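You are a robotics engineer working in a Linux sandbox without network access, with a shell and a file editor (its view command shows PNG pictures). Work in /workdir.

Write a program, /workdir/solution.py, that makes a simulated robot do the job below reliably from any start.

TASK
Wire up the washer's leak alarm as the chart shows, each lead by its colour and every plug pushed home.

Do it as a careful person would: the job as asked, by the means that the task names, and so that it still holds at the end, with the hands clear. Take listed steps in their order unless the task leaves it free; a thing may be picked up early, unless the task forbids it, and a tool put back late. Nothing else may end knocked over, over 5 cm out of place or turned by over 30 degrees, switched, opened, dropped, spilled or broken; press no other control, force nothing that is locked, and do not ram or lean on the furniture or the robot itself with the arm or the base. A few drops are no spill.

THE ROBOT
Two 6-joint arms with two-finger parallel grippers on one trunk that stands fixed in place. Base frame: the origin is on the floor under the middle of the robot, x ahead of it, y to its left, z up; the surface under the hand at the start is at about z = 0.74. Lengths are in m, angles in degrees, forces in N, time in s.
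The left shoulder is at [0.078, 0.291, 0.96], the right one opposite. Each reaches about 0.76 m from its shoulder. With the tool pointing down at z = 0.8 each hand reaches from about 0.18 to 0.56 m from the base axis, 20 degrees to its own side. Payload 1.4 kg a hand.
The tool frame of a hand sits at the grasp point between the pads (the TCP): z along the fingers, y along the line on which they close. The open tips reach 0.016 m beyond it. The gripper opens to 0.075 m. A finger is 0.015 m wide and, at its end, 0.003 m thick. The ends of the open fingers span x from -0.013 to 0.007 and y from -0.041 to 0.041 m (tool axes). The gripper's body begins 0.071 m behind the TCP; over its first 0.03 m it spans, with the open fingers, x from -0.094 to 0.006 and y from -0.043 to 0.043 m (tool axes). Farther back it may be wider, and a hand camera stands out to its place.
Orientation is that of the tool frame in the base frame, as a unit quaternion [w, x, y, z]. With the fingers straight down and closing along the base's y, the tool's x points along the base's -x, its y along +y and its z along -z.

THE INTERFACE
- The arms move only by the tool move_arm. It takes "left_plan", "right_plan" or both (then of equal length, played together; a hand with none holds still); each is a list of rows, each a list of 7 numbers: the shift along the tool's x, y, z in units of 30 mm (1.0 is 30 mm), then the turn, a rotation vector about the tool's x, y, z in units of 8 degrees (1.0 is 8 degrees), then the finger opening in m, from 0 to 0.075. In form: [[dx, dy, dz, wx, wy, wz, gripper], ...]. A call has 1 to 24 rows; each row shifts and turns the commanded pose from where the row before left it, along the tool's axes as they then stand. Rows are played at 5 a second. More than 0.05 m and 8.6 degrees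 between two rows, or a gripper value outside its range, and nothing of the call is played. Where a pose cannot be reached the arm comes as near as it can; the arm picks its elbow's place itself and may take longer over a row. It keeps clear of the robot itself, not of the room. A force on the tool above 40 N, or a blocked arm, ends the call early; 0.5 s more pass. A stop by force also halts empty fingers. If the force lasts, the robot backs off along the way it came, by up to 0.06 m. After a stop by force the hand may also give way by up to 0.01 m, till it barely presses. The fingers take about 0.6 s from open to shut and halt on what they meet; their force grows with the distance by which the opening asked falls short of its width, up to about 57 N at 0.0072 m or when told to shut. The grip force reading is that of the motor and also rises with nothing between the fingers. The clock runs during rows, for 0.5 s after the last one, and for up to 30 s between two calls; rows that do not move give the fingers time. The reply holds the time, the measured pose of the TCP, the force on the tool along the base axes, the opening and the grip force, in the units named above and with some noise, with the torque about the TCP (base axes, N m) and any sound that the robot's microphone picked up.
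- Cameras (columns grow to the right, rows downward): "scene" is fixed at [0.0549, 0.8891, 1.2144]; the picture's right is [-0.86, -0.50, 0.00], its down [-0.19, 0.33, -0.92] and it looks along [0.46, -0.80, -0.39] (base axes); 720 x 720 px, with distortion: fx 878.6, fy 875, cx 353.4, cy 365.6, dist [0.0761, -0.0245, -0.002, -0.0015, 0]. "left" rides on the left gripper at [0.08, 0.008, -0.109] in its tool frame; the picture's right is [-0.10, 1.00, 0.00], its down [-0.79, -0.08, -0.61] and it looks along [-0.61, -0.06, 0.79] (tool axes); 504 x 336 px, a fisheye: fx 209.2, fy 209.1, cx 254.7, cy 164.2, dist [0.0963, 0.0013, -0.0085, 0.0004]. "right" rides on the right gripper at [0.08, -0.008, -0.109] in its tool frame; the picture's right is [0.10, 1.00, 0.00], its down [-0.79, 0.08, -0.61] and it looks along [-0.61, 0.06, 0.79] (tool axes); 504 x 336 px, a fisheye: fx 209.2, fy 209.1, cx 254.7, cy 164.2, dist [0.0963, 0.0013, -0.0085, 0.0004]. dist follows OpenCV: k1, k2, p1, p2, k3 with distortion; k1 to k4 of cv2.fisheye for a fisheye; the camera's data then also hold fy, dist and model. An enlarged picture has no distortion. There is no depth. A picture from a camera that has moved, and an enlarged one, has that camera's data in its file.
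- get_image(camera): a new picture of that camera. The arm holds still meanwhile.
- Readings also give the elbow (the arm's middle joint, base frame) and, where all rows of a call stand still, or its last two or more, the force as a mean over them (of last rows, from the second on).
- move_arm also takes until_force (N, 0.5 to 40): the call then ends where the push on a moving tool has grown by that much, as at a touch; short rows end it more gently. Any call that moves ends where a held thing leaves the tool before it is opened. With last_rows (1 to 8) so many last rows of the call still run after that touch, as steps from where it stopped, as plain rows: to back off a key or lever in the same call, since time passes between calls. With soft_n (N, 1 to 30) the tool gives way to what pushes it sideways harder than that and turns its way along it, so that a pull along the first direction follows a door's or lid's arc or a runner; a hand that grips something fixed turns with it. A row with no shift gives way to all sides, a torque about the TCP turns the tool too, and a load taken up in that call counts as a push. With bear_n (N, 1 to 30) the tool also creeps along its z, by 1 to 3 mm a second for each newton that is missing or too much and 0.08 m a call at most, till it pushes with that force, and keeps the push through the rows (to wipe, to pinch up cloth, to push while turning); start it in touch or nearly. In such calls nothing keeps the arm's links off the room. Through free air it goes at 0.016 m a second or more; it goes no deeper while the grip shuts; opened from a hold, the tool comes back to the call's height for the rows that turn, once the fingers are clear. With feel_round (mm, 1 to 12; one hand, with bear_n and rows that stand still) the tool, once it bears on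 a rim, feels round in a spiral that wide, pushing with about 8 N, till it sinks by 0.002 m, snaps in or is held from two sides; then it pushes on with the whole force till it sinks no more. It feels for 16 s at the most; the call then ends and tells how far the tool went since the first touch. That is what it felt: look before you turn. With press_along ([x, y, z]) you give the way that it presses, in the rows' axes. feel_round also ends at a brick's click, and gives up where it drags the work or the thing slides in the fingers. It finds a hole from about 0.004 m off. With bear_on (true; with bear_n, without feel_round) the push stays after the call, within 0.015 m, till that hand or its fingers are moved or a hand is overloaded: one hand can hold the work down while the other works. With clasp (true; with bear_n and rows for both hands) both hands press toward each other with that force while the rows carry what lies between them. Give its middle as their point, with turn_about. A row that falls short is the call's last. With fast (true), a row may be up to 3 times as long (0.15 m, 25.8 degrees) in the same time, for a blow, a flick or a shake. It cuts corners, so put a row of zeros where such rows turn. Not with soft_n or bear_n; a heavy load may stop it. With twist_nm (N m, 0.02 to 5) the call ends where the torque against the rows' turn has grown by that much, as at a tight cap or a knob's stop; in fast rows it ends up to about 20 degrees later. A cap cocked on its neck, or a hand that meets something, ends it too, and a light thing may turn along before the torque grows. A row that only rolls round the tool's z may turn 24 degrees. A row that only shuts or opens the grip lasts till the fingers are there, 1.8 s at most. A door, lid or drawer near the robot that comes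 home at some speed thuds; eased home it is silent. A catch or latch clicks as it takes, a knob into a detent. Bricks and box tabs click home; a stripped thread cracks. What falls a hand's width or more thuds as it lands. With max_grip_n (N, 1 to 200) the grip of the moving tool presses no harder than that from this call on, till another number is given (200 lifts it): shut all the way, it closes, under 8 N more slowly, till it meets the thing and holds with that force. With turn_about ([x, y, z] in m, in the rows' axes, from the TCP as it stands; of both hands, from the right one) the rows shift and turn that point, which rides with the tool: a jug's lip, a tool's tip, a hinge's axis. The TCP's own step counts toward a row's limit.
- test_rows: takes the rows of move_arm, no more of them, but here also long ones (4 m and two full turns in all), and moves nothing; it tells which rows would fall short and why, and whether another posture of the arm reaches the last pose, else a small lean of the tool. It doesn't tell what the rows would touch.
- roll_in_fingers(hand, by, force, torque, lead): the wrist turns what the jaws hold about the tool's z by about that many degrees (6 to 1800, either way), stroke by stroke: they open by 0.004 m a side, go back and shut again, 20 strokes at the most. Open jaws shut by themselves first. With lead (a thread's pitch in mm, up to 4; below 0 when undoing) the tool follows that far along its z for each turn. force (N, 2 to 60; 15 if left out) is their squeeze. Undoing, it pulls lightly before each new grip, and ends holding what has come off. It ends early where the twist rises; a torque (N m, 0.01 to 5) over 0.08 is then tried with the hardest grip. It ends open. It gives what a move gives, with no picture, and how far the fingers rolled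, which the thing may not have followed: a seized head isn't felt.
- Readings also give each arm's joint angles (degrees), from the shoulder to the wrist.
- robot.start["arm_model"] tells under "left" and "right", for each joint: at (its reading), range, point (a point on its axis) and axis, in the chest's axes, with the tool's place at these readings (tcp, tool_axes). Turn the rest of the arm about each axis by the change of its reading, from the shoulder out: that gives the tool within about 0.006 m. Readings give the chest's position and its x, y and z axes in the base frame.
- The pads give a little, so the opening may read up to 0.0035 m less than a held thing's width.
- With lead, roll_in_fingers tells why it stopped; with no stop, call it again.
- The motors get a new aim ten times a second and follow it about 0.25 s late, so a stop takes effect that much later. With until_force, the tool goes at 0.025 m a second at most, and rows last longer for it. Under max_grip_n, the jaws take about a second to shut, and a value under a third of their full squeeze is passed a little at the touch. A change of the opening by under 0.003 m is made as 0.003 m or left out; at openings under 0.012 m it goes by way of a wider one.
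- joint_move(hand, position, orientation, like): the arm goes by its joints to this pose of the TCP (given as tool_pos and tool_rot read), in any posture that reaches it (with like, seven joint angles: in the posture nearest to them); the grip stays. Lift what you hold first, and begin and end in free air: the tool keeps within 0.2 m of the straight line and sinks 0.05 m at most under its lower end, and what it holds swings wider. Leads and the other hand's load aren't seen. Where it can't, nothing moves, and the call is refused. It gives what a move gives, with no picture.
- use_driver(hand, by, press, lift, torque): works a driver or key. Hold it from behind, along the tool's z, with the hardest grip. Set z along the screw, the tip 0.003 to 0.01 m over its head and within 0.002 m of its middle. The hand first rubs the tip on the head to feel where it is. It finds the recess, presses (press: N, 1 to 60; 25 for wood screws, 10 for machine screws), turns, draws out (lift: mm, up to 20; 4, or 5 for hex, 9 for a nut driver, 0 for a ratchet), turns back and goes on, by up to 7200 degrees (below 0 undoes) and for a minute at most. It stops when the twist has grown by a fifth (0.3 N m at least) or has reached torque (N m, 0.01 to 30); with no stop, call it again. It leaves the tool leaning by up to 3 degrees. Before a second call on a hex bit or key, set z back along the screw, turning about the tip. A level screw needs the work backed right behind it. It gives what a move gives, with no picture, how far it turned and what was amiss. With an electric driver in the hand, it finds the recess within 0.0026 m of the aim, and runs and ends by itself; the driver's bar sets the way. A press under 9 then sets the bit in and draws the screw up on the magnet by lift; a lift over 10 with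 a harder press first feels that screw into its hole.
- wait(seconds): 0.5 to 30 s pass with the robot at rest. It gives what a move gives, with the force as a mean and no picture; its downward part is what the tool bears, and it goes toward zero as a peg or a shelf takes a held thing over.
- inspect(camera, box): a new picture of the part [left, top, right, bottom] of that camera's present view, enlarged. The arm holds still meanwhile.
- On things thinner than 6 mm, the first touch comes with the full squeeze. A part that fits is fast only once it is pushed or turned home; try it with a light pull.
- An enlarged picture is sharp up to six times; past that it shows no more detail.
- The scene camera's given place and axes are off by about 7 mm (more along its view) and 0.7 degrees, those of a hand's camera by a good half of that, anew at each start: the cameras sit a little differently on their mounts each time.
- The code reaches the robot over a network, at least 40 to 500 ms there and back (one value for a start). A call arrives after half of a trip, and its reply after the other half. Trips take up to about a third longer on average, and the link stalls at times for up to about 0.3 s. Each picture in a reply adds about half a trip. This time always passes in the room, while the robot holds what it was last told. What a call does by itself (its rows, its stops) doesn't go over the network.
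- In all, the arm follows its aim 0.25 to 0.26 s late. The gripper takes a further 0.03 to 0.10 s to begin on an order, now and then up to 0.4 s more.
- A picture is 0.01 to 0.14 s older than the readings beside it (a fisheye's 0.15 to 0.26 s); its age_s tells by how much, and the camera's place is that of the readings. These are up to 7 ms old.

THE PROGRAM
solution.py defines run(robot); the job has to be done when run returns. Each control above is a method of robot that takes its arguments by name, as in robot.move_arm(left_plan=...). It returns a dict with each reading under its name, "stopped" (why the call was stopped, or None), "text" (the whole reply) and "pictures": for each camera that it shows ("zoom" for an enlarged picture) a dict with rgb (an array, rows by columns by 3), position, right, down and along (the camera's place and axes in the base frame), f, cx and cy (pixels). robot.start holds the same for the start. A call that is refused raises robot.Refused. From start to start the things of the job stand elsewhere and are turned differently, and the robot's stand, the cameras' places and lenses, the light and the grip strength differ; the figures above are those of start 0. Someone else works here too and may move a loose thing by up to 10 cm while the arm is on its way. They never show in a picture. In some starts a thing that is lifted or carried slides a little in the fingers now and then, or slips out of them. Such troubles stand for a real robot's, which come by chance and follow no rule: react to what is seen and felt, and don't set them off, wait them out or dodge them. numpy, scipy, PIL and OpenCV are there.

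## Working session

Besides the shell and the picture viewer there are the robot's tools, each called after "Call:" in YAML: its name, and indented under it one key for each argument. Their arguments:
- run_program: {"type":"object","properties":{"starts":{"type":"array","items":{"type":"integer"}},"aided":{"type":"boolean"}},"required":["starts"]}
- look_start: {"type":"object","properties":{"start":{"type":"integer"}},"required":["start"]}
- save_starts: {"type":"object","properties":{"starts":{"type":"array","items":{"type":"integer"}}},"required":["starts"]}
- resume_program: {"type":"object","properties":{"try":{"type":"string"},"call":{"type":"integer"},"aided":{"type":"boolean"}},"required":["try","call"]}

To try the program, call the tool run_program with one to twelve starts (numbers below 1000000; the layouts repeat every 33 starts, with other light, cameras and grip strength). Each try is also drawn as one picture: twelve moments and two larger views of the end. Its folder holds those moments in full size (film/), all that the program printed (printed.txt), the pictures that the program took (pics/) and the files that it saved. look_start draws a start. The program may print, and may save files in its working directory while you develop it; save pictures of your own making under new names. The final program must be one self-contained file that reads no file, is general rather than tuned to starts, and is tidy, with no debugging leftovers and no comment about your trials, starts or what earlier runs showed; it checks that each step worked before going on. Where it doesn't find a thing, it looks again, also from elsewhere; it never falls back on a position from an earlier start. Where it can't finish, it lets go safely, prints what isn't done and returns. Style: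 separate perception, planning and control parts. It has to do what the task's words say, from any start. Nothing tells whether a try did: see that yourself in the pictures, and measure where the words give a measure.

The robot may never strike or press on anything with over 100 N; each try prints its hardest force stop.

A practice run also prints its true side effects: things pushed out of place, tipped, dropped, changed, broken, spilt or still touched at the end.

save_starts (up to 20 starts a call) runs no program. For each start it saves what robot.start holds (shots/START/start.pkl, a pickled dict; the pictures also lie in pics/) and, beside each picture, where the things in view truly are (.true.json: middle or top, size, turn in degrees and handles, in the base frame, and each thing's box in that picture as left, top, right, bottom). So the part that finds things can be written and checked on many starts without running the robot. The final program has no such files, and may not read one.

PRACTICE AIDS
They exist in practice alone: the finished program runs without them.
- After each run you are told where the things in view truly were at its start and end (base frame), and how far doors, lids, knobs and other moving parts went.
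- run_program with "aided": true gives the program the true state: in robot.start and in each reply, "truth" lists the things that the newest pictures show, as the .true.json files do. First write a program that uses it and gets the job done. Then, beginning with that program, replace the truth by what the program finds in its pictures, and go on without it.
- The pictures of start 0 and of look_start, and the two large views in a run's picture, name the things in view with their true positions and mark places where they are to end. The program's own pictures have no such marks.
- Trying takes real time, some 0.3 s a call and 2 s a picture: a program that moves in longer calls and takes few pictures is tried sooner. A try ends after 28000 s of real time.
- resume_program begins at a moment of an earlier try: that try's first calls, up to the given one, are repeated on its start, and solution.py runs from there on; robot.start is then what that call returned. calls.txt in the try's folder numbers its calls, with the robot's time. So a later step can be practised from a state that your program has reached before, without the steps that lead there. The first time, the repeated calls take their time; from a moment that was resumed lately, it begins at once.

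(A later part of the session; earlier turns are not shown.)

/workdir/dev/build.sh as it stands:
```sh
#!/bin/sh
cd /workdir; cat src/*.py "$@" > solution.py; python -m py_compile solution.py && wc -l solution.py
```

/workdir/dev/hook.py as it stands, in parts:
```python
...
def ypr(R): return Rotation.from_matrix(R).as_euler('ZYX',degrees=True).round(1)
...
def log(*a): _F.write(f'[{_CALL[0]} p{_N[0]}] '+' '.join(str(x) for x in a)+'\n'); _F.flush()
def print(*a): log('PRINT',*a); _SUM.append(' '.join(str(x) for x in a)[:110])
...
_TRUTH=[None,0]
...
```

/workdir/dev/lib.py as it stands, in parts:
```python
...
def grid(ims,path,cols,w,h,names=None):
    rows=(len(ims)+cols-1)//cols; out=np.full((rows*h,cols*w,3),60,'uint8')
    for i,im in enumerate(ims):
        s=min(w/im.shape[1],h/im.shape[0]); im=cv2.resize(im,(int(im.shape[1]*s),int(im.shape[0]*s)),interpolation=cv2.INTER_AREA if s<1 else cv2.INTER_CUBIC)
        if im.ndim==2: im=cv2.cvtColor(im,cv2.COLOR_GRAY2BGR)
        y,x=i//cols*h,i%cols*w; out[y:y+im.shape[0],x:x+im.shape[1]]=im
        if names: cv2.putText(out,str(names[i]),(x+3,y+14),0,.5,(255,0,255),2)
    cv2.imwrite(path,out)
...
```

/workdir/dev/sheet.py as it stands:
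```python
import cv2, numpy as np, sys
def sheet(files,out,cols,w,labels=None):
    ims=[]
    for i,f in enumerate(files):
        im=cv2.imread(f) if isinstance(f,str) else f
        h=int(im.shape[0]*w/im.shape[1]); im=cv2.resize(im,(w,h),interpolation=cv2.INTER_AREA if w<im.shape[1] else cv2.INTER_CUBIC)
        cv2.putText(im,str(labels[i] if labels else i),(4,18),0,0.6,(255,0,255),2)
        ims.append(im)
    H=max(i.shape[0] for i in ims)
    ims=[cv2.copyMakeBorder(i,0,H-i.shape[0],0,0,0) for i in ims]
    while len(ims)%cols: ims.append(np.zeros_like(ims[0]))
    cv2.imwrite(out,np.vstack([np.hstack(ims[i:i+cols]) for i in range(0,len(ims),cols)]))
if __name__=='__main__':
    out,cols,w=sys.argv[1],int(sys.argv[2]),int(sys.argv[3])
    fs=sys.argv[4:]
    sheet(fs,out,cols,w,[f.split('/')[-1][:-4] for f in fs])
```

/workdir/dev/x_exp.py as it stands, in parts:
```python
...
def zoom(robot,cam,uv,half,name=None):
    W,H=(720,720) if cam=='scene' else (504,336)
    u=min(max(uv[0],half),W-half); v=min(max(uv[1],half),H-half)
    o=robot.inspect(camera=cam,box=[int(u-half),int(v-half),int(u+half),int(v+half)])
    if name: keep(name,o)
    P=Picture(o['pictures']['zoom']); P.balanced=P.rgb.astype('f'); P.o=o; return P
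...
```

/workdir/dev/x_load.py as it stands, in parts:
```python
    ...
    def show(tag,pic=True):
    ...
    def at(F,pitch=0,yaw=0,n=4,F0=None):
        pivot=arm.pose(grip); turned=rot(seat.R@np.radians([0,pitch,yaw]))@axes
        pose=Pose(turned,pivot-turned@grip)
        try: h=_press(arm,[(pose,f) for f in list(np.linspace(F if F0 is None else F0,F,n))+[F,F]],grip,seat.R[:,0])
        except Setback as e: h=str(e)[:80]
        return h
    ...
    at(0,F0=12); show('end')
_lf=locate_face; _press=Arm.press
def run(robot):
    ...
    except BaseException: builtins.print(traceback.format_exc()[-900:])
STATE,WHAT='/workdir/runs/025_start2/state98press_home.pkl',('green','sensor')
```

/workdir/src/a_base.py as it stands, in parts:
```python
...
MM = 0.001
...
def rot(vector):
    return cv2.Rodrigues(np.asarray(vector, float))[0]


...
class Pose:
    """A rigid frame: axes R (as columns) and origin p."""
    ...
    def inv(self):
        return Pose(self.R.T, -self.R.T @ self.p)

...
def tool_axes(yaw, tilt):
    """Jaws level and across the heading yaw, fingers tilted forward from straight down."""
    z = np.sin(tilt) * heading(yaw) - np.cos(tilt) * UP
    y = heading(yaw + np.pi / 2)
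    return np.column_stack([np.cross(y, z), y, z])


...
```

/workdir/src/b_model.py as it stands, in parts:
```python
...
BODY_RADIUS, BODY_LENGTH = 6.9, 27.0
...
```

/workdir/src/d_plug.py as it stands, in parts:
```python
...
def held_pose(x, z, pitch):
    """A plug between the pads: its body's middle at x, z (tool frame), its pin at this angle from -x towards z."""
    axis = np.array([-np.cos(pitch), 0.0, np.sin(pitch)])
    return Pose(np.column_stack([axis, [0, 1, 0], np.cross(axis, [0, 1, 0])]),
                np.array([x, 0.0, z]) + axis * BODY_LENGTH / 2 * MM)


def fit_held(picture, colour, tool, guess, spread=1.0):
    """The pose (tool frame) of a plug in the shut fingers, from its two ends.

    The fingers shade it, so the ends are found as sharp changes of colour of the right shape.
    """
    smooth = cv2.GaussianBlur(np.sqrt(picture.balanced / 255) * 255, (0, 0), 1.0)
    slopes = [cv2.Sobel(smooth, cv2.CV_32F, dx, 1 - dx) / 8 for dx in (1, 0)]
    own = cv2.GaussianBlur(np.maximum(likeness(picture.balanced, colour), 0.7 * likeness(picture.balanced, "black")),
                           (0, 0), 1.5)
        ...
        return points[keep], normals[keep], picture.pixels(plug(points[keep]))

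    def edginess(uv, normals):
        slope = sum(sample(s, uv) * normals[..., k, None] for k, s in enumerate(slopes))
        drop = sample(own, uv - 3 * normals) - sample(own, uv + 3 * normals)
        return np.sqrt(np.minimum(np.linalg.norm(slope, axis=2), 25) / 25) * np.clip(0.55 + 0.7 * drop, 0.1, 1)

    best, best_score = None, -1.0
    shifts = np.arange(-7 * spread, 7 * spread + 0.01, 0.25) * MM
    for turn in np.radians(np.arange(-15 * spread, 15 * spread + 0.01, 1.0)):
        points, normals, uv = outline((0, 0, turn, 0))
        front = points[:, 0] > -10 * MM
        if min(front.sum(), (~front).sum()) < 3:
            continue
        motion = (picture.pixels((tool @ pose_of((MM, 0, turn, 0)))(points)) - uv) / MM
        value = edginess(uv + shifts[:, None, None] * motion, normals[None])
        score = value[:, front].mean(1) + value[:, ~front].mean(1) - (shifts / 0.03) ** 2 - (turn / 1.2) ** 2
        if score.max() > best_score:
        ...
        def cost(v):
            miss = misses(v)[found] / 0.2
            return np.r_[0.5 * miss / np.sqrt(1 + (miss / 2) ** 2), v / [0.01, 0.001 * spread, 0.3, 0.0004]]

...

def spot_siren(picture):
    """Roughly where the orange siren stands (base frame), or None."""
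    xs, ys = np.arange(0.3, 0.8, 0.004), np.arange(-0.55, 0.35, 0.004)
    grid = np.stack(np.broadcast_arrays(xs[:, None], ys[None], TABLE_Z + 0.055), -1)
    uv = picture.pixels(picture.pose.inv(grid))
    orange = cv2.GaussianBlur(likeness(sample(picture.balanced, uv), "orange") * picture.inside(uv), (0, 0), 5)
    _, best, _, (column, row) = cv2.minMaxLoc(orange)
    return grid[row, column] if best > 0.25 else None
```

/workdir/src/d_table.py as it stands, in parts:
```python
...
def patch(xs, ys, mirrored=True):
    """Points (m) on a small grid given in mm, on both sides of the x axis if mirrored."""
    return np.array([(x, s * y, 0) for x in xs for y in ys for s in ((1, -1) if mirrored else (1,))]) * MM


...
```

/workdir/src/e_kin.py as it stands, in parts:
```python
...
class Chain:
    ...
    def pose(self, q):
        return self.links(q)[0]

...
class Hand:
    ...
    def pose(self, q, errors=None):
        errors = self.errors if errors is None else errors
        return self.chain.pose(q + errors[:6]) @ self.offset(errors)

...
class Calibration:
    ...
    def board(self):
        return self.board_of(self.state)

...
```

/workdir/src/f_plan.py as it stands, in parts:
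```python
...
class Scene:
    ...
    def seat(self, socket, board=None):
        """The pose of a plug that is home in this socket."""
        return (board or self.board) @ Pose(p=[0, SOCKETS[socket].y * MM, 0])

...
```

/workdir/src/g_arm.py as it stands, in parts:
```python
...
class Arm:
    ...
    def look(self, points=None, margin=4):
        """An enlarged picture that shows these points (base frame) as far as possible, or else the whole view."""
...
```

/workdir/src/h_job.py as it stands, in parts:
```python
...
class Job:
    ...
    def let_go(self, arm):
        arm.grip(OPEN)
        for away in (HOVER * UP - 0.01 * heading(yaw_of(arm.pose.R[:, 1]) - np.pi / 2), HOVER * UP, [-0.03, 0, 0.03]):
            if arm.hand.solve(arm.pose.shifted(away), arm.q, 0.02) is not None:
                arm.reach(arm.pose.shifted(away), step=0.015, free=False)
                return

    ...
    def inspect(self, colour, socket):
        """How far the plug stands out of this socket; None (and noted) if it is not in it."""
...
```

```bash
cd /workdir; sed -n '/^\[90 p25\] connect/,/^\[126/p' runs/025_start1/log.txt | cut -c1-260; sed -n '/^\[116 p28\]/,/^\[118/p' runs/025_start2/log.txt | cut -c1-200; grep -B4 "^\[116 p28\]   grip" runs/025_start2/log.txt | cut -c1-200;  sed -n '/^\[61 p20\]/,/^\[66/p' runs/025_start3/log.txt | cut -c1-200; ls runs/025_start1 | head -30 | tr '\n' ' '; sed -n '90,122p' runs/025_start1/calls.txt | tr '\n' ';'
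```

```text
[90 p25] connect ===== green -> sensor right [ 0.428 -0.034] yaw 12 tilt 30 behind 0.000
[93 p26]   measure_plug [ 0.4315 -0.0319  0.7451] [13.6 -1.6 -0.1] d [-3.  -1.7 -1.8] q 1.00 1.00 1.00
[94 p26]   settle [ 0.5 -0.3 -1.2] [ 0.  -0.1  0.1]
[96 p26]   ROBOT move_arm stopped in row 2 (right hand): the force on the tool passed its limit at 40 N (the reading []
[96 p26] PRINT Trying again: stopped in row 2 (right hand): the force on the tool passed its limit at 40 N (the readings are from after the stop); the commanded pose is now the measured one 
[96 p26]   survey [0.17 0.  ] 
[99 p27]   survey [0.34 0.05] yel 0.356,-0.083 24 s1.38 c0.00; yel 0.388,-0.170 16 s1.17 c0.06
[102 p28]   survey [ 0.34 -0.08] yel 0.394,-0.174 20 s1.40 c0.00; yel 0.362,-0.087 24 s1.39 c0.00; gre 0.240,-0.214 -76 s1.36 c0.15; gre 0.445,-0.043 0 s0.98 c0.29; gre 0.332,-0.044 8 s0.98 c0.00; gre 0.374,-0.042 176 s0.94 c0.00; gre 0.458,-0.055 -92 s0.93 c0
[105 p29]   survey [0.34 0.18] red 0.455,0.396 16 s1.40 c0.01
[108 p30]   survey [ 0.37 -0.37] yel 0.383,-0.173 20 s1.41 c0.00; gre 0.239,-0.248 80 s1.35 c0.00; gre 0.424,-0.338 8 s0.93 c0.00; gre 0.485,-0.331 20 s0.85 c0.50; gre 0.488,-0.353 -28 s0.84 c0.50
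[111 p31]   survey [0.36 0.45] red 0.432,0.481 16 s1.37 c0.00; bla 0.195,0.283 -96 s0.90 c0.44
[111 p31] shift ===== black right [0.195 0.283] yaw 84 tilt 36 behind 0.000 TO right [0.347 0.112] yaw 114 tilt 36 behind 0.000
[114 p31] PRINT Trying again: the right arm did not get where it was sent
[116 p32]   survey [ 0.34 -0.13] yel 0.360,-0.086 24 s1.39 c0.31; yel 0.391,-0.173 20 s1.38 c0.00; gre 0.244,-0.210 -16 s1.35 c0.30; gre 0.447,-0.101 0 s1.04 c0.22; gre 0.327,-0.110 20 s1.01 c0.10; gre 0.461,-0.112 -92 s0.99 c0.41; gre 0.407,-0.100 176 s0.97 c
[116 p32] connect ===== yellow -> siren right [ 0.391 -0.173] yaw 20 tilt 30 behind 0.000
[118 p33]   measure_plug [ 0.3961 -0.1704  0.7478] [26.1  1.6  0. ] d [-3.8 -0.5  0.9] q 0.48 1.00 0.67
[119 p33]   settle [ 0.4 -0.1 -1.4] [ 0.2  0.3 -0.1]
[121 p33]   grip w 12.5 z 31.7 aim-z [-14.8  -6.5 -18.8]
[123 p33]    TRUE [0.395, -0.163, 0.747] yaw 30.0 tilt 90 [0.74, 0.754]
[123 p34]   fit_held [ 1.1  0.1 26.7] -30.3 from [ 1.2  0.  27.1] -32.8 q 0.47 0.25 0.18 dtip [-0.2  0.1  1. ]
[123 p34]    est pitch [26.1 -0.1]
[126 p34]    TRUE [0.354, -0.083, 0.747] yaw 23.0 tilt 90 [0.74, 0.754]
[116 p28]   grip w 10.7 z 57.8 aim-z [ -6.8   2.1 -19.8]
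[116 p28]   gap 3.2 front [1. 0.] ypr [ 0.  -0.1] w 10.7
[117 p28]   ROBOT move_arm stopped in row 15 (right hand): the held thing left the tool; the commanded pose is now th []
[117 p28]   gap 9.5 front [-2.2  8.1] ypr [-0.3  3.2] w 0.0
[119 p28]   press F 17.0 
[119 p28]   gap -0.1 front [ 0.8 12. ] ypr [ 0.2 -0.7] w 0.0
[120 p28]   press F 20.0 
[120 p28]   gap -0.3 front [ 1.2 12.1] ypr [-0.5 -1.1] w 0.0
[121 p28]   press F 20.0 
[121 p28]   gap 0.0 front [ 1.8 12.4] ypr [-0.2 -0.8] w 0.0
[122 p28]   press F 20.0 
[126 p29]   locate_face 14 marks ['attery'] e 0.66
[126 p29]   measure_gap 3.3
[126 p29] push_again ===== green sensor
[128 p30]   locate_face 14 marks ['attery'] e 0.66
[128 p30]   measure_gap 3.3
[130 p31]   locate_face 11 marks ['attery'] e 0.85
[131 p31]   settle [-0.6 -0.1 -2.9] [ 0.1 -0.3 -0.3]
[133 p31]   grip w 12.8 z 42.4 aim-z [-1.4 -4.3 -4.7]
[133 p31]   gap 3.3 front [-0.1  0. ] ypr [ 0.4 -0.1] w 12.8
[134 p31]   press F 12.0 
[134 p31]   gap 3.3 front [0.3 0.3] ypr [-0.3  0.7] w 12.8
[135 p31]   press F 17.0 
[135 p31]   gap 3.3 front [ 0.8 -0.1] ypr [-0.3  0.3] w 12.8
[136 p31]   press F 20.0 
[136 p31]   gap 3.2 front [0.6 0. ] ypr [-0.3  0.3] w 12.8
[137 p31]   press F 20.0 
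[137 p31]   gap 3.3 front [0.5 0.4] ypr [-0.2  0.8] w 12.8
[138 p31]   press F 20.0 
[142 p32]   locate_face 14 marks ['attery'] e 0.66
[142 p32]   measure_gap 3.2
[109 p27]   locate_face 14 marks ['attery'] e 0.67
[109 p27]   measure_gap 3.2
[111 p28]   locate_face 12 marks ['attery'] e 0.74
[114 p28]   settle [0.6 0.9 1.2] [0.2 0.  0.1]
[116 p28]   grip w 10.7 z 57.8 aim-z [ -6.8   2.1 -19.8]
[61 p20]   press F 5 
[61 p20]   gap 10.7 front [0.4 1.1] ypr [0.3 0.3] w 12.9
[61 p20]   gap 10.7 front [0.4 1.1] ypr [0.3 0.3] w 12.9
[61 p20]   gap 10.7 front [0.4 1.1] ypr [0.3 0.3] w 12.9
[61 p20]   gap 10.7 front [0.4 1.1] ypr [0.3 0.3] w 12.9
[61 p20]   gap 10.7 front [0.4 1.1] ypr [0.3 0.3] w 12.9
[61 p20]   gap 10.7 front [0.4 1.1] ypr [0.3 0.3] w 12.9
[66 p21]   locate_face 25 marks ['r cold', 'er hot', 'sensor', ' power'] e 0.63
calls.txt film film.png log.pkl log.txt pics printed.txt solution.py state114step.pkl state123enter.pkl state23step.pkl state32enter.pkl state41press_home.pkl state58press_home.pkl state64step.pkl state73enter.pkl state83press_home.pkl state88step.pkl state96step.pkl 90 176.6 s inspect;91 181.0 s move_arm;92 185.0 s move_arm;93 185.2 s inspect;94 187.0 s move_arm;95 188.5 s move_arm;96 189.7 s move_arm;97 193.7 s move_arm;98 197.3 s move_arm;99 197.5 s inspect;100 201.6 s move_arm;101 205.0 s move_arm;102 205.2 s inspect;103 209.3 s move_arm;104 212.2 s move_arm;105 212.4 s inspect;106 215.8 s move_arm;107 218.2 s move_arm;108 218.4 s inspect;109 221.4 s move_arm;110 223.8 s move_arm;111 224.0 s inspect;112 226.9 s move_arm;113 228.7 s move_arm;114 229.7 s joint_move;115 232.7 s move_arm;116 233.1 s inspect;117 237.3 s move_arm;118 237.6 s inspect;119 239.3 s move_arm;120 241.1 s move_arm;121 242.2 s move_arm;122 244.8 s move_arm;
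```

View /workdir/runs/025_start1/film.png

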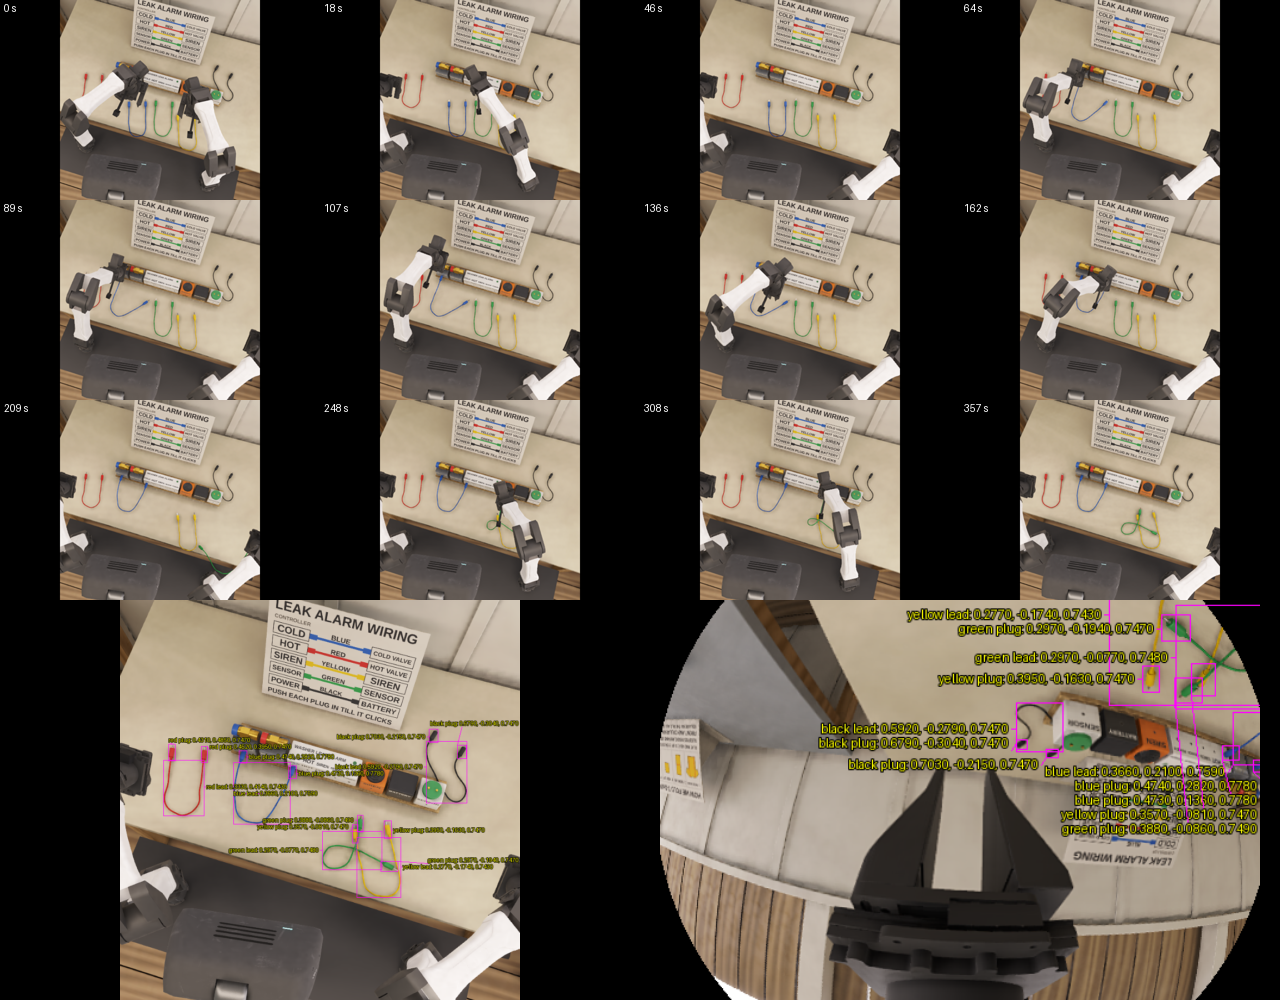

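```bash
cd /workdir; python - <<'EOF'
import re
s=open('dev/x_load.py').read()
a=s.index('    F0=0\n'); b=s.index("_lf=locate_face")
s=s[:a]+'''    log('board',job.scene.board.p,ypr(job.scene.board.R))
    def push(F,p,tag):
        pivot=arm.pose(grip)
        def r(pp,yy):
            turned=rot(seat.R@np.radians([0,pp,yy]))@axes; return Pose(turned,pivot-turned@grip)
        steps=[(r(p,0),F*k/3) for k in (1,2,3)]+[(r(p+1.5*np.sin(t),1.5*np.cos(t)),F) for t in np.arange(10)*2*np.pi/5]+[(r(p,0),F*k/3) for k in (2,1,0,0)]
        try: h=_press(arm,steps,grip,seat.R[:,0])
        except Setback as e: h=str(e)[:80]
        show(f'{tag} {F} p{p} {h}'); return h
    for F in (6,8,10,12,14):
        if 'snap' in push(F,-2,'push'): break
    push(12,-2,'more')
    for F in (-3,-6,-9,-12,-15):
        h=push(F,-2,'pull')
        if h: break
    for F in (6,8,10,12,14):
        if 'snap' in push(F,-2,'push'): break
    push(0,3,'bend'); push(0,-6,'bend'); push(12,-2,'more')
    job.let_go(arm); job.scene.plugged[socket]=False
    _TRUTH[:]=colour,arm.pose.p[1]
    job.inspect(colour,socket)
    _TRUTH[:]=colour,0.1
    job.inspect(colour,'controller sensor')
'''+s[b:]
open('dev/x_latch.py','w').write(s)
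EOF
dev/build.sh dev/hook.py dev/x_latch.py
```

```text
1826 solution.py
```

Call:
resume_program:
  try: "025_start2"
  call: 98
  aided: true

```text
start 2: the program ran to its end; ended at 289 s after 45 calls; force stops 0; side effects: none; picture: runs/027_start2/film.png
truly, at the start (base frame, m): blue lead middle [0.359, 0.264, 0.743]; blue plug middle [0.473, 0.305, 0.747], turned -93.0 degrees; blue plug middle [0.469, 0.213, 0.747], turned -93.0 degrees; red lead middle [0.498, 0.446, 0.743]; red plug middle [0.565, 0.546, 0.747], turned -56.0 degrees; red plug middle [0.616, 0.47, 0.747], turned -56.0 degrees; yellow lead middle [0.301, -0.067, 0.743]; yellow plug middle [0.418, -0.037, 0.747], turned -98.0 degrees; yellow plug middle [0.406, -0.128, 0.747], turned -98.0 degrees; green lead middle [0.349, 0.103, 0.743]; green plug middle [0.458, 0.154, 0.747], turned -87.0 degrees; green plug middle [0.463, 0.063, 0.747], turned -87.0 degrees; black lead middle [0.393, -0.4, 0.743]; black plug middle [0.464, -0.304, 0.747], turned -59.0 degrees; black plug middle [0.511, -0.383, 0.747], turned -59.0 degrees
truly, at the end (base frame, m): blue lead middle [0.359, 0.264, 0.743]; blue plug middle [0.473, 0.305, 0.747], turned -93.0 degrees; blue plug middle [0.469, 0.213, 0.747], turned -93.0 degrees; red lead middle [0.498, 0.446, 0.743]; red plug middle [0.565, 0.546, 0.747], turned -56.0 degrees; red plug middle [0.616, 0.47, 0.747], turned -56.0 degrees; yellow lead middle [0.301, -0.067, 0.743]; yellow plug middle [0.418, -0.037, 0.747], turned -97.0 degrees; yellow plug middle [0.406, -0.128, 0.747], turned -98.0 degrees; green lead middle [0.419, -0.021, 0.767]; green plug middle [0.485, -0.128, 0.747], turned -124.0 degrees; green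 plug middle [0.524, 0.066, 0.778], turned -89.0 degrees; black lead middle [0.393, -0.4, 0.743]; black plug middle [0.464, -0.304, 0.747], turned -59.0 degrees; black plug middle [0.511, -0.383, 0.747], turned -59.0 degrees; wiring chart middle [0.836, -0.032, 0.873], turned -88.0 degrees
```

```bash
cd /workdir; grep -v "locate_face\|  press F" runs/027_start2/log.txt | cut -c1-220
```

```text
[0 p0] board [0.5229 0.1049 0.778 ] [-0.3  0.   0. ]
[2 p0]    TRUE [0.518, -0.193, 0.778] yaw 1.0 tilt 91 [0.769, 0.786]
[2 p1] push 6 p-2  gap 7.3 yz [ 2.4 -0.2] yp [-0.  -2.9] F [2.3, -1.1, -3.2] M [0.05, 0.1, 0.01] | seen gap 3.9 yz [ 0.3 -0.8] ypr [ 0.3 -3.   0.1]
[4 p1]    TRUE [0.519, -0.193, 0.778] yaw 0.0 tilt 91 [0.769, 0.786]
[4 p2] push 8 p-2  gap 6.2 yz [ 2.7 -0.3] yp [-0.2 -2.9] F [1.4, -1.3, -3.3] M [-0.02, 0.1, -0.03] | seen gap 3.3 yz [ 0.3 -0.8] ypr [ 0.  -3.  -0.1]
[6 p2]    TRUE [0.52, -0.193, 0.778] yaw 1.0 tilt 90 [0.77, 0.786]
[6 p3] push 10 p-2  gap 5.3 yz [ 2.2 -0.4] yp [-0.2 -2.2] F [-3.2, -0.9, -1.5] M [0.04, 0.01, 0.0] | seen gap 2.4 yz [ 0.3 -0.6] ypr [ 0.1 -2.3 -0.5]
[8 p3]    TRUE [0.522, -0.193, 0.778] yaw 0.0 tilt 91 [0.769, 0.786]
[8 p4] push 12 p-2 heard: snap gap 2.8 yz [ 1.7 -0.5] yp [-0.5 -3. ] F [-1.5, -0.1, 2.6] M [-0.05, -0.4, -0.09] | seen gap 0.4 yz [ 0.3 -0.7] ypr [-0.2 -3.  -0.6]
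[10 p4]    TRUE [0.522, -0.193, 0.778] yaw 0.0 tilt 90 [0.77, 0.786]
[10 p5] more 12 p-2  gap 3.1 yz [ 0.6 -0.5] yp [-0.4 -2.5] F [-2.9, 1.0, 0.3] M [-0.07, -0.27, -0.08] | seen gap 0.5 yz [ 0.3 -0.6] ypr [ 0.1 -2.5 -0.6]
[12 p5]    TRUE [0.521, -0.193, 0.778] yaw 1.0 tilt 90 [0.77, 0.786]
[12 p6] pull -3 p-2  gap 3.8 yz [ 1.1 -0.2] yp [-0.2 -2.5] F [-1.2, -0.3, -0.7] M [0.01, 0.0, -0.06] | seen gap 1.4 yz [ 0.3 -0.6] ypr [ 0.2 -2.4 -0.2]
[14 p6]    TRUE [0.521, -0.193, 0.778] yaw 0.0 tilt 90 [0.77, 0.786]
[14 p7] pull -6 p-2  gap 4.5 yz [ 2.4 -0.4] yp [-0.2 -2.5] F [-1.2, -0.4, -1.4] M [0.02, 0.05, -0.03] | seen gap 1.5 yz [ 0.3 -0.6] ypr [ 0.1 -2.5  0.1]
[16 p7]    TRUE [0.52, -0.193, 0.778] yaw 0.0 tilt 90 [0.77, 0.786]
[16 p8] pull -9 p-2  gap 4.9 yz [ 2.3 -0.1] yp [-0.2 -2.5] F [-1.7, 0.2, -1.1] M [-0.02, -0.03, -0.02] | seen gap 2.0 yz [ 0.3 -0.6] ypr [ 0.1 -2.4 -0.1]
[18 p8]    TRUE [0.51, -0.186, 0.773] yaw 2.0 tilt 89 [0.765, 0.781]
[18 p9] pull -12 p-2 heard: pop gap 14.2 yz [ 6.5 -5.4] yp [ 0.4 -0.3] F [-1.7, 0.2, -0.8] M [0.02, 0.01, -0.03] | seen gap 14.1 yz [ 7.2 -5.7] ypr [ 0.4 -0.3  0.4]
[20 p9]    TRUE [0.508, -0.186, 0.771] yaw 1.0 tilt 91 [0.762, 0.779]
[20 p10] push 6 p-2  gap 16.5 yz [ 7.7 -7.3] yp [-0. -2.] F [-1.1, -0.5, -0.4] M [0.0, -0.06, 0.0] | seen gap 15.5 yz [ 7.5 -8.1] ypr [-0.1 -2.1 -0. ]
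[22 p10]    TRUE [0.508, -0.184, 0.769] yaw 1.0 tilt 92 [0.76, 0.778]
[22 p11] push 8 p-2  gap 17.3 yz [ 9.7 -9.1] yp [ 0.  -2.4] F [-0.6, -0.5, 0.1] M [0.01, 0.01, -0.01] | seen gap 16.5 yz [ 9.3 -9.7] ypr [-0.4 -2.8 -0.2]
[24 p11]    TRUE [0.507, -0.183, 0.769] yaw 1.0 tilt 91 [0.761, 0.778]
[24 p12] push 10 p-2  gap 18.5 yz [12.2 -8.9] yp [ 0.1 -2.1] F [-0.8, 0.3, -0.3] M [-0.01, -0.01, 0.0] | seen gap 17.0 yz [10.7 -9.8] ypr [-0.1 -2.2 -0.3]
[26 p12]    TRUE [0.504, -0.182, 0.767] yaw 1.0 tilt 91 [0.758, 0.775]
[26 p13] push 12 p-2  gap 21.6 yz [ 14.2 -10.9] yp [ 0.1 -2.1] F [-0.1, -0.9, -0.8] M [-0.03, -0.04, 0.0] | seen gap 19.9 yz [ 11.7 -11.9] ypr [-0.3 -2.3 -0.5]
[28 p13]    TRUE [0.504, -0.179, 0.767] yaw 1.0 tilt 92 [0.759, 0.776]
[28 p14] push 14 p-2  gap 20.9 yz [ 16.2 -10.5] yp [ 0.1 -2.6] F [-0.7, -0.8, 0.4] M [0.0, -0.03, -0.02] | seen gap 18.6 yz [ 15.  -11.5] ypr [ 0.2 -2.7 -0.1]
[30 p14]    TRUE [0.503, -0.175, 0.767] yaw 1.0 tilt 87 [0.758, 0.776]
[30 p15] bend 0 p3  gap 22.1 yz [ 18.6 -12.1] yp [0.1 2.7] F [-0.9, 0.1, -0.2] M [-0.02, -0.05, 0.0] | seen gap 19.8 yz [ 18.4 -13. ] ypr [0.6 2.7 0.3]
[32 p15]    TRUE [0.501, -0.172, 0.765] yaw 0.0 tilt 96 [0.755, 0.776]
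[32 p16] bend 0 p-6  gap 24.5 yz [ 22.2 -11.5] yp [-0.1 -6.2] F [-0.6, -0.2, -0.2] M [0.01, -0.03, 0.0] | seen gap 21.5 yz [ 21.6 -12.7] ypr [ 0.5 -6.1  0.1]
[34 p16]    TRUE [0.502, -0.168, 0.768] yaw 1.0 tilt 93 [0.759, 0.777]
[34 p17] more 12 p-2  gap 23.4 yz [27.  -9.5] yp [ 0.3 -3.1] F [1.3, 0.0, -0.6] M [0.02, -0.02, 0.02] | seen gap 20.7 yz [ 25.4 -11. ] ypr [ 0.5 -3.   0. ]
[38 p17]    TRUE [0.485, -0.128, 0.747] yaw -34.0 tilt 90 [0.738, 0.756]
[38 p18]   measure_gap NONE
[40 p19]   measure_gap NONE
[42 p20]   measure_gap NONE
[45 p20]    TRUE [0.524, 0.066, 0.778] yaw 1.0 tilt 90 [0.77, 0.786]
[45 p21]   measure_gap -0.7
```

```bash
cd /workdir; python - <<'EOF'
s=open('dev/x_latch.py').read()
a=s.index("    for F in (6,8,10,12,14):\n"); b=s.index("_lf=locate_face")
s=s[:a]+'''    at(0,n=1); show('now')
    arm.look((arm.pose@held)(patch((-32,36),(10,))))
    for p in (-2,-4,-4): push(8,p,'push')
    arm.look((arm.pose@held)(patch((-32,36),(10,))))
'''+s[b:].replace("025_start2/state98press_home.pkl',('green','sensor')","025_start0/state160press_home.pkl',('green','controller sensor')")
open('dev/x_look.py','w').write(s)
EOF
dev/build.sh dev/hook.py dev/x_look.py
```

```text
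1816 solution.py
```

Call:
resume_program:
  try: "025_start0"
  call: 160
  aided: true

```text
start 0: the program ran to its end; ended at 359 s after 10 calls; force stops 0; side effects: leak green lead a is still touched; picture: runs/028_start0/film.png
truly, at the start (base frame, m): blue lead middle [0.24, 0.174, 0.743]; blue plug middle [0.358, 0.201, 0.747], turned -99.0 degrees; blue plug middle [0.343, 0.111, 0.747], turned -99.0 degrees; red lead middle [0.402, 0.45, 0.743]; red plug middle [0.523, 0.459, 0.747], turned -108.0 degrees; red plug middle [0.494, 0.372, 0.747], turned -108.0 degrees; yellow lead middle [0.26, -0.032, 0.744]; yellow plug middle [0.369, 0.02, 0.747], turned -83.0 degrees; yellow plug middle [0.374, -0.065, 0.747], turned -85.0 degrees; green lead middle [0.307, 0.041, 0.743]; green plug middle [0.433, 0.065, 0.747], turned -103.0 degrees; green plug middle [0.398, -0.027, 0.747], turned -96.0 degrees; black lead middle [0.562, -0.363, 0.743]; black plug middle [0.661, -0.297, 0.747], turned -79.0 degrees; black plug middle [0.678, -0.388, 0.747], turned -79.0 degrees
truly, at the end (base frame, m): blue lead middle [0.24, 0.174, 0.743]; blue plug middle [0.358, 0.201, 0.747], turned -99.0 degrees; blue plug middle [0.343, 0.111, 0.747], turned -99.0 degrees; red lead middle [0.402, 0.45, 0.743]; red plug middle [0.523, 0.459, 0.747], turned -108.0 degrees; red plug middle [0.494, 0.372, 0.747], turned -108.0 degrees; yellow lead middle [0.367, -0.017, 0.758]; yellow plug middle [0.474, 0.056, 0.778], turned -90.0 degrees; yellow plug middle [0.474, -0.087, 0.778], turned -90.0 degrees; green lead middle [0.375, -0.117, 0.762]; green plug middle [0.46, 0.011, 0.782], turned -90.0 degrees; green plug middle [0.472, -0.243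, 0.778], turned -91.0 degrees; black lead middle [0.562, -0.363, 0.743]; black plug middle [0.661, -0.297, 0.747], turned -79.0 degrees; black plug middle [0.678, -0.388, 0.747], turned -79.0 degrees; wiring chart middle [0.721, 0.144, 0.873], turned -84.0 degrees
```

```bash
cd /workdir; grep -v "locate_face\|  press F" runs/028_start0/log.txt | cut -c1-220; python - <<'EOF'
import sys; sys.path.insert(0,'dev')
from lib import *
f=sorted(glob.glob('runs/028_start0/pics/*zoom.png'))
print(len(f))
grid([cv2.imread(x)[::-1,::-1].copy() for x in (f[-6],f[-5],f[-1])],'view/a.png',3,430,520)
EOF
```

```text
[0 p0] board [0.4953 0.0528 0.7781] [-0.1  0.   0. ]
[2 p0]    TRUE [0.46, 0.013, 0.782] yaw 0.0 tilt 87 [0.774, 0.79]
[2 p1] now gap 10.7 yz [-3.6  1.9] yp [0.  0.1] F [-1.3, 0.8, -1.0] M [-0.03, -0.04, 0.02] | seen gap 10.2 yz [-3.   2.5] ypr [-0.   0.  -0.2]
[5 p2]    TRUE [0.459, 0.013, 0.782] yaw 0.0 tilt 90 [0.774, 0.789]
[5 p3] push 8 p-2  gap 11.3 yz [-3.7  1.3] yp [-0.3 -2.3] F [-0.9, 0.2, 0.0] M [0.0, -0.04, 0.0] | seen gap 11.0 yz [-3.6  2.6] ypr [-0.4 -2.5  0.2]
[7 p3]    TRUE [0.46, 0.012, 0.781] yaw 0.0 tilt 92 [0.773, 0.789]
[7 p4] push 8 p-4  gap 10.7 yz [-4.1  1. ] yp [-0.2 -4.6] F [-1.4, -0.5, -0.7] M [-0.02, 0.0, -0.01] | seen gap 10.6 yz [-3.8  2.4] ypr [-0.3 -4.8 -0.2]
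[9 p4]    TRUE [0.46, 0.011, 0.782] yaw 0.0 tilt 92 [0.774, 0.79]
[9 p5] push 8 p-4  gap 9.9 yz [-5.4  2.4] yp [-0.2 -4.4] F [-1.4, 0.0, 0.0] M [0.01, -0.01, -0.01] | seen gap 10.2 yz [-5.2  3.8] ypr [-0.3 -4.6  0. ]
6
```

View /workdir/view/a.png

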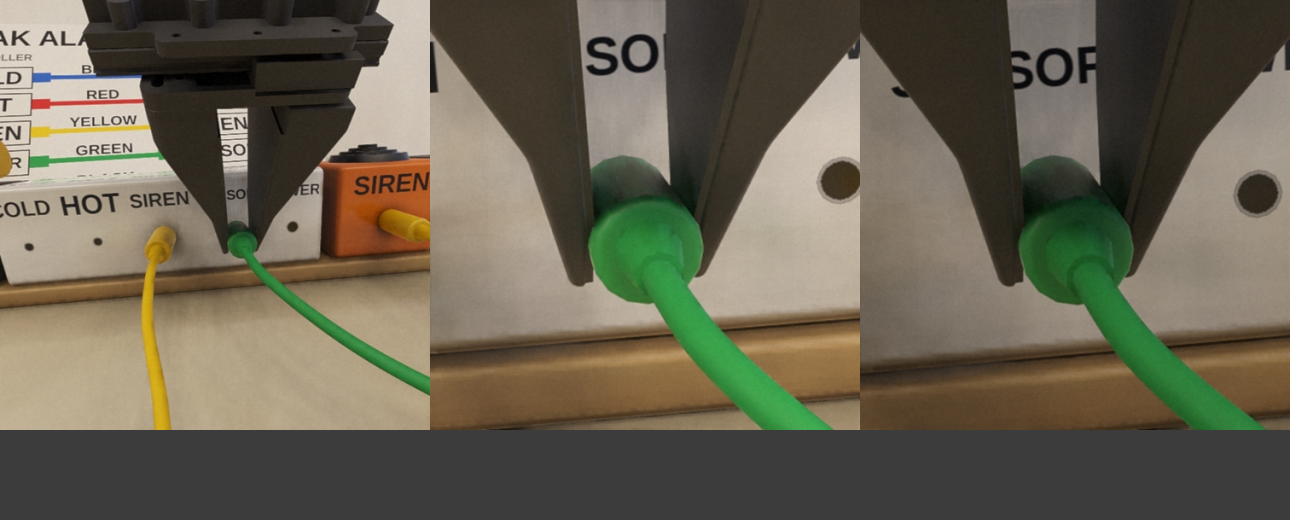

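```bash
cd /workdir; python - <<'EOF'
import re
def sub(path,old,new,count=1):
    s=open(path).read(); assert old in s,(path,old[:60]); open(path,'w').write(s.replace(old,new,count))
def between(path,a,b,new):
    s=open(path).read(); i=s.index(a); j=s.index(b,i); open(path,'w').write(s[:i]+new+s[j:])

# ---- Hold
sub('src/d_plug.py','def spot_siren(','''class Hold:
    """A plug in the shut fingers. Its height and pitch are known from the grasp; pictures tell the rest."""

    LOOKS_RAISED = np.radians(2.4)  # the pitch that the shading of a plug's ends feigns

    def __init__(self, colour, pose):
        self.colour, self.pose, self.looked = colour, pose, None

    def update(self, picture):
        """Takes in a close picture and tells whether the plug was plain in it."""
        fit = fit_held(picture, self.colour, picture.fingers, self.looked or self.pose)
        if min(fit.front, fit.rear) < 0.5:
            return False
        tail = np.array([-BODY_LENGTH * MM, 0, 0])
        if self.looked is None:
            turn = (self.pose.inv @ fit.pose).R[2, 0] + self.LOOKS_RAISED
            eye, rear = self.pose.inv([picture.fingers.inv.p, fit.pose(tail)])
            rear = self.pose([rear[0] + (eye[0] - rear[0]) * rear[2] / (rear[2] - eye[2]), rear[1], 0])
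            least = np.radians(4.0)
        else:
            turn = (self.looked.inv @ fit.pose).R[2, 0]
            rear = self.pose(tail) + fit.pose(tail) - self.looked(tail)
            least = np.radians(1.7)
        axes = self.pose.R @ rot([0, -turn * (abs(turn) > least), 0])
        self.pose, self.looked = Pose(axes, rear - axes @ tail), fit.pose
        return True


def spot_siren(''')
s=open('src/d_plug.py').read()
s=s.replace('def fit_held(picture, colour, tool, guess, spread=1.0):','def fit_held(picture, colour, tool, guess):').replace('np.arange(-7 * spread, 7 * spread + 0.01, 0.25)','np.arange(-7, 7.01, 0.25)').replace('np.arange(-15 * spread, 15 * spread + 0.01, 1.0)','np.arange(-15, 15.01, 1.0)').replace('0.001 * spread','0.001')
open('src/d_plug.py','w').write(s)
EOF
python - <<'EOF'
import sys; sys.path.insert(0,'/workdir/dev')
from lib import *
# sign check: held frame z axis; est pitch more negative = nose up
g=held_pose(0,0.02,np.radians(30)); f=held_pose(0,0.02,np.radians(27.6))
print((g.inv@f).R[2,0], g.R[:,2], ypr(g.R), ypr(f.R), (tool_axes(0,np.radians(30))@g.R).round(3), (tool_axes(0,np.radians(30))@f.R)[:,0])
EOF
```

```text
0.04187565372919956 [-0.5    0.    -0.866] [180. -30. 180.] [180.  -27.6 180. ] [[ 1.  0. -0.]
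 [-0.  1. -0.]
 [-0.  0.  1.]] [ 0.9991 -0.      0.0419]
```

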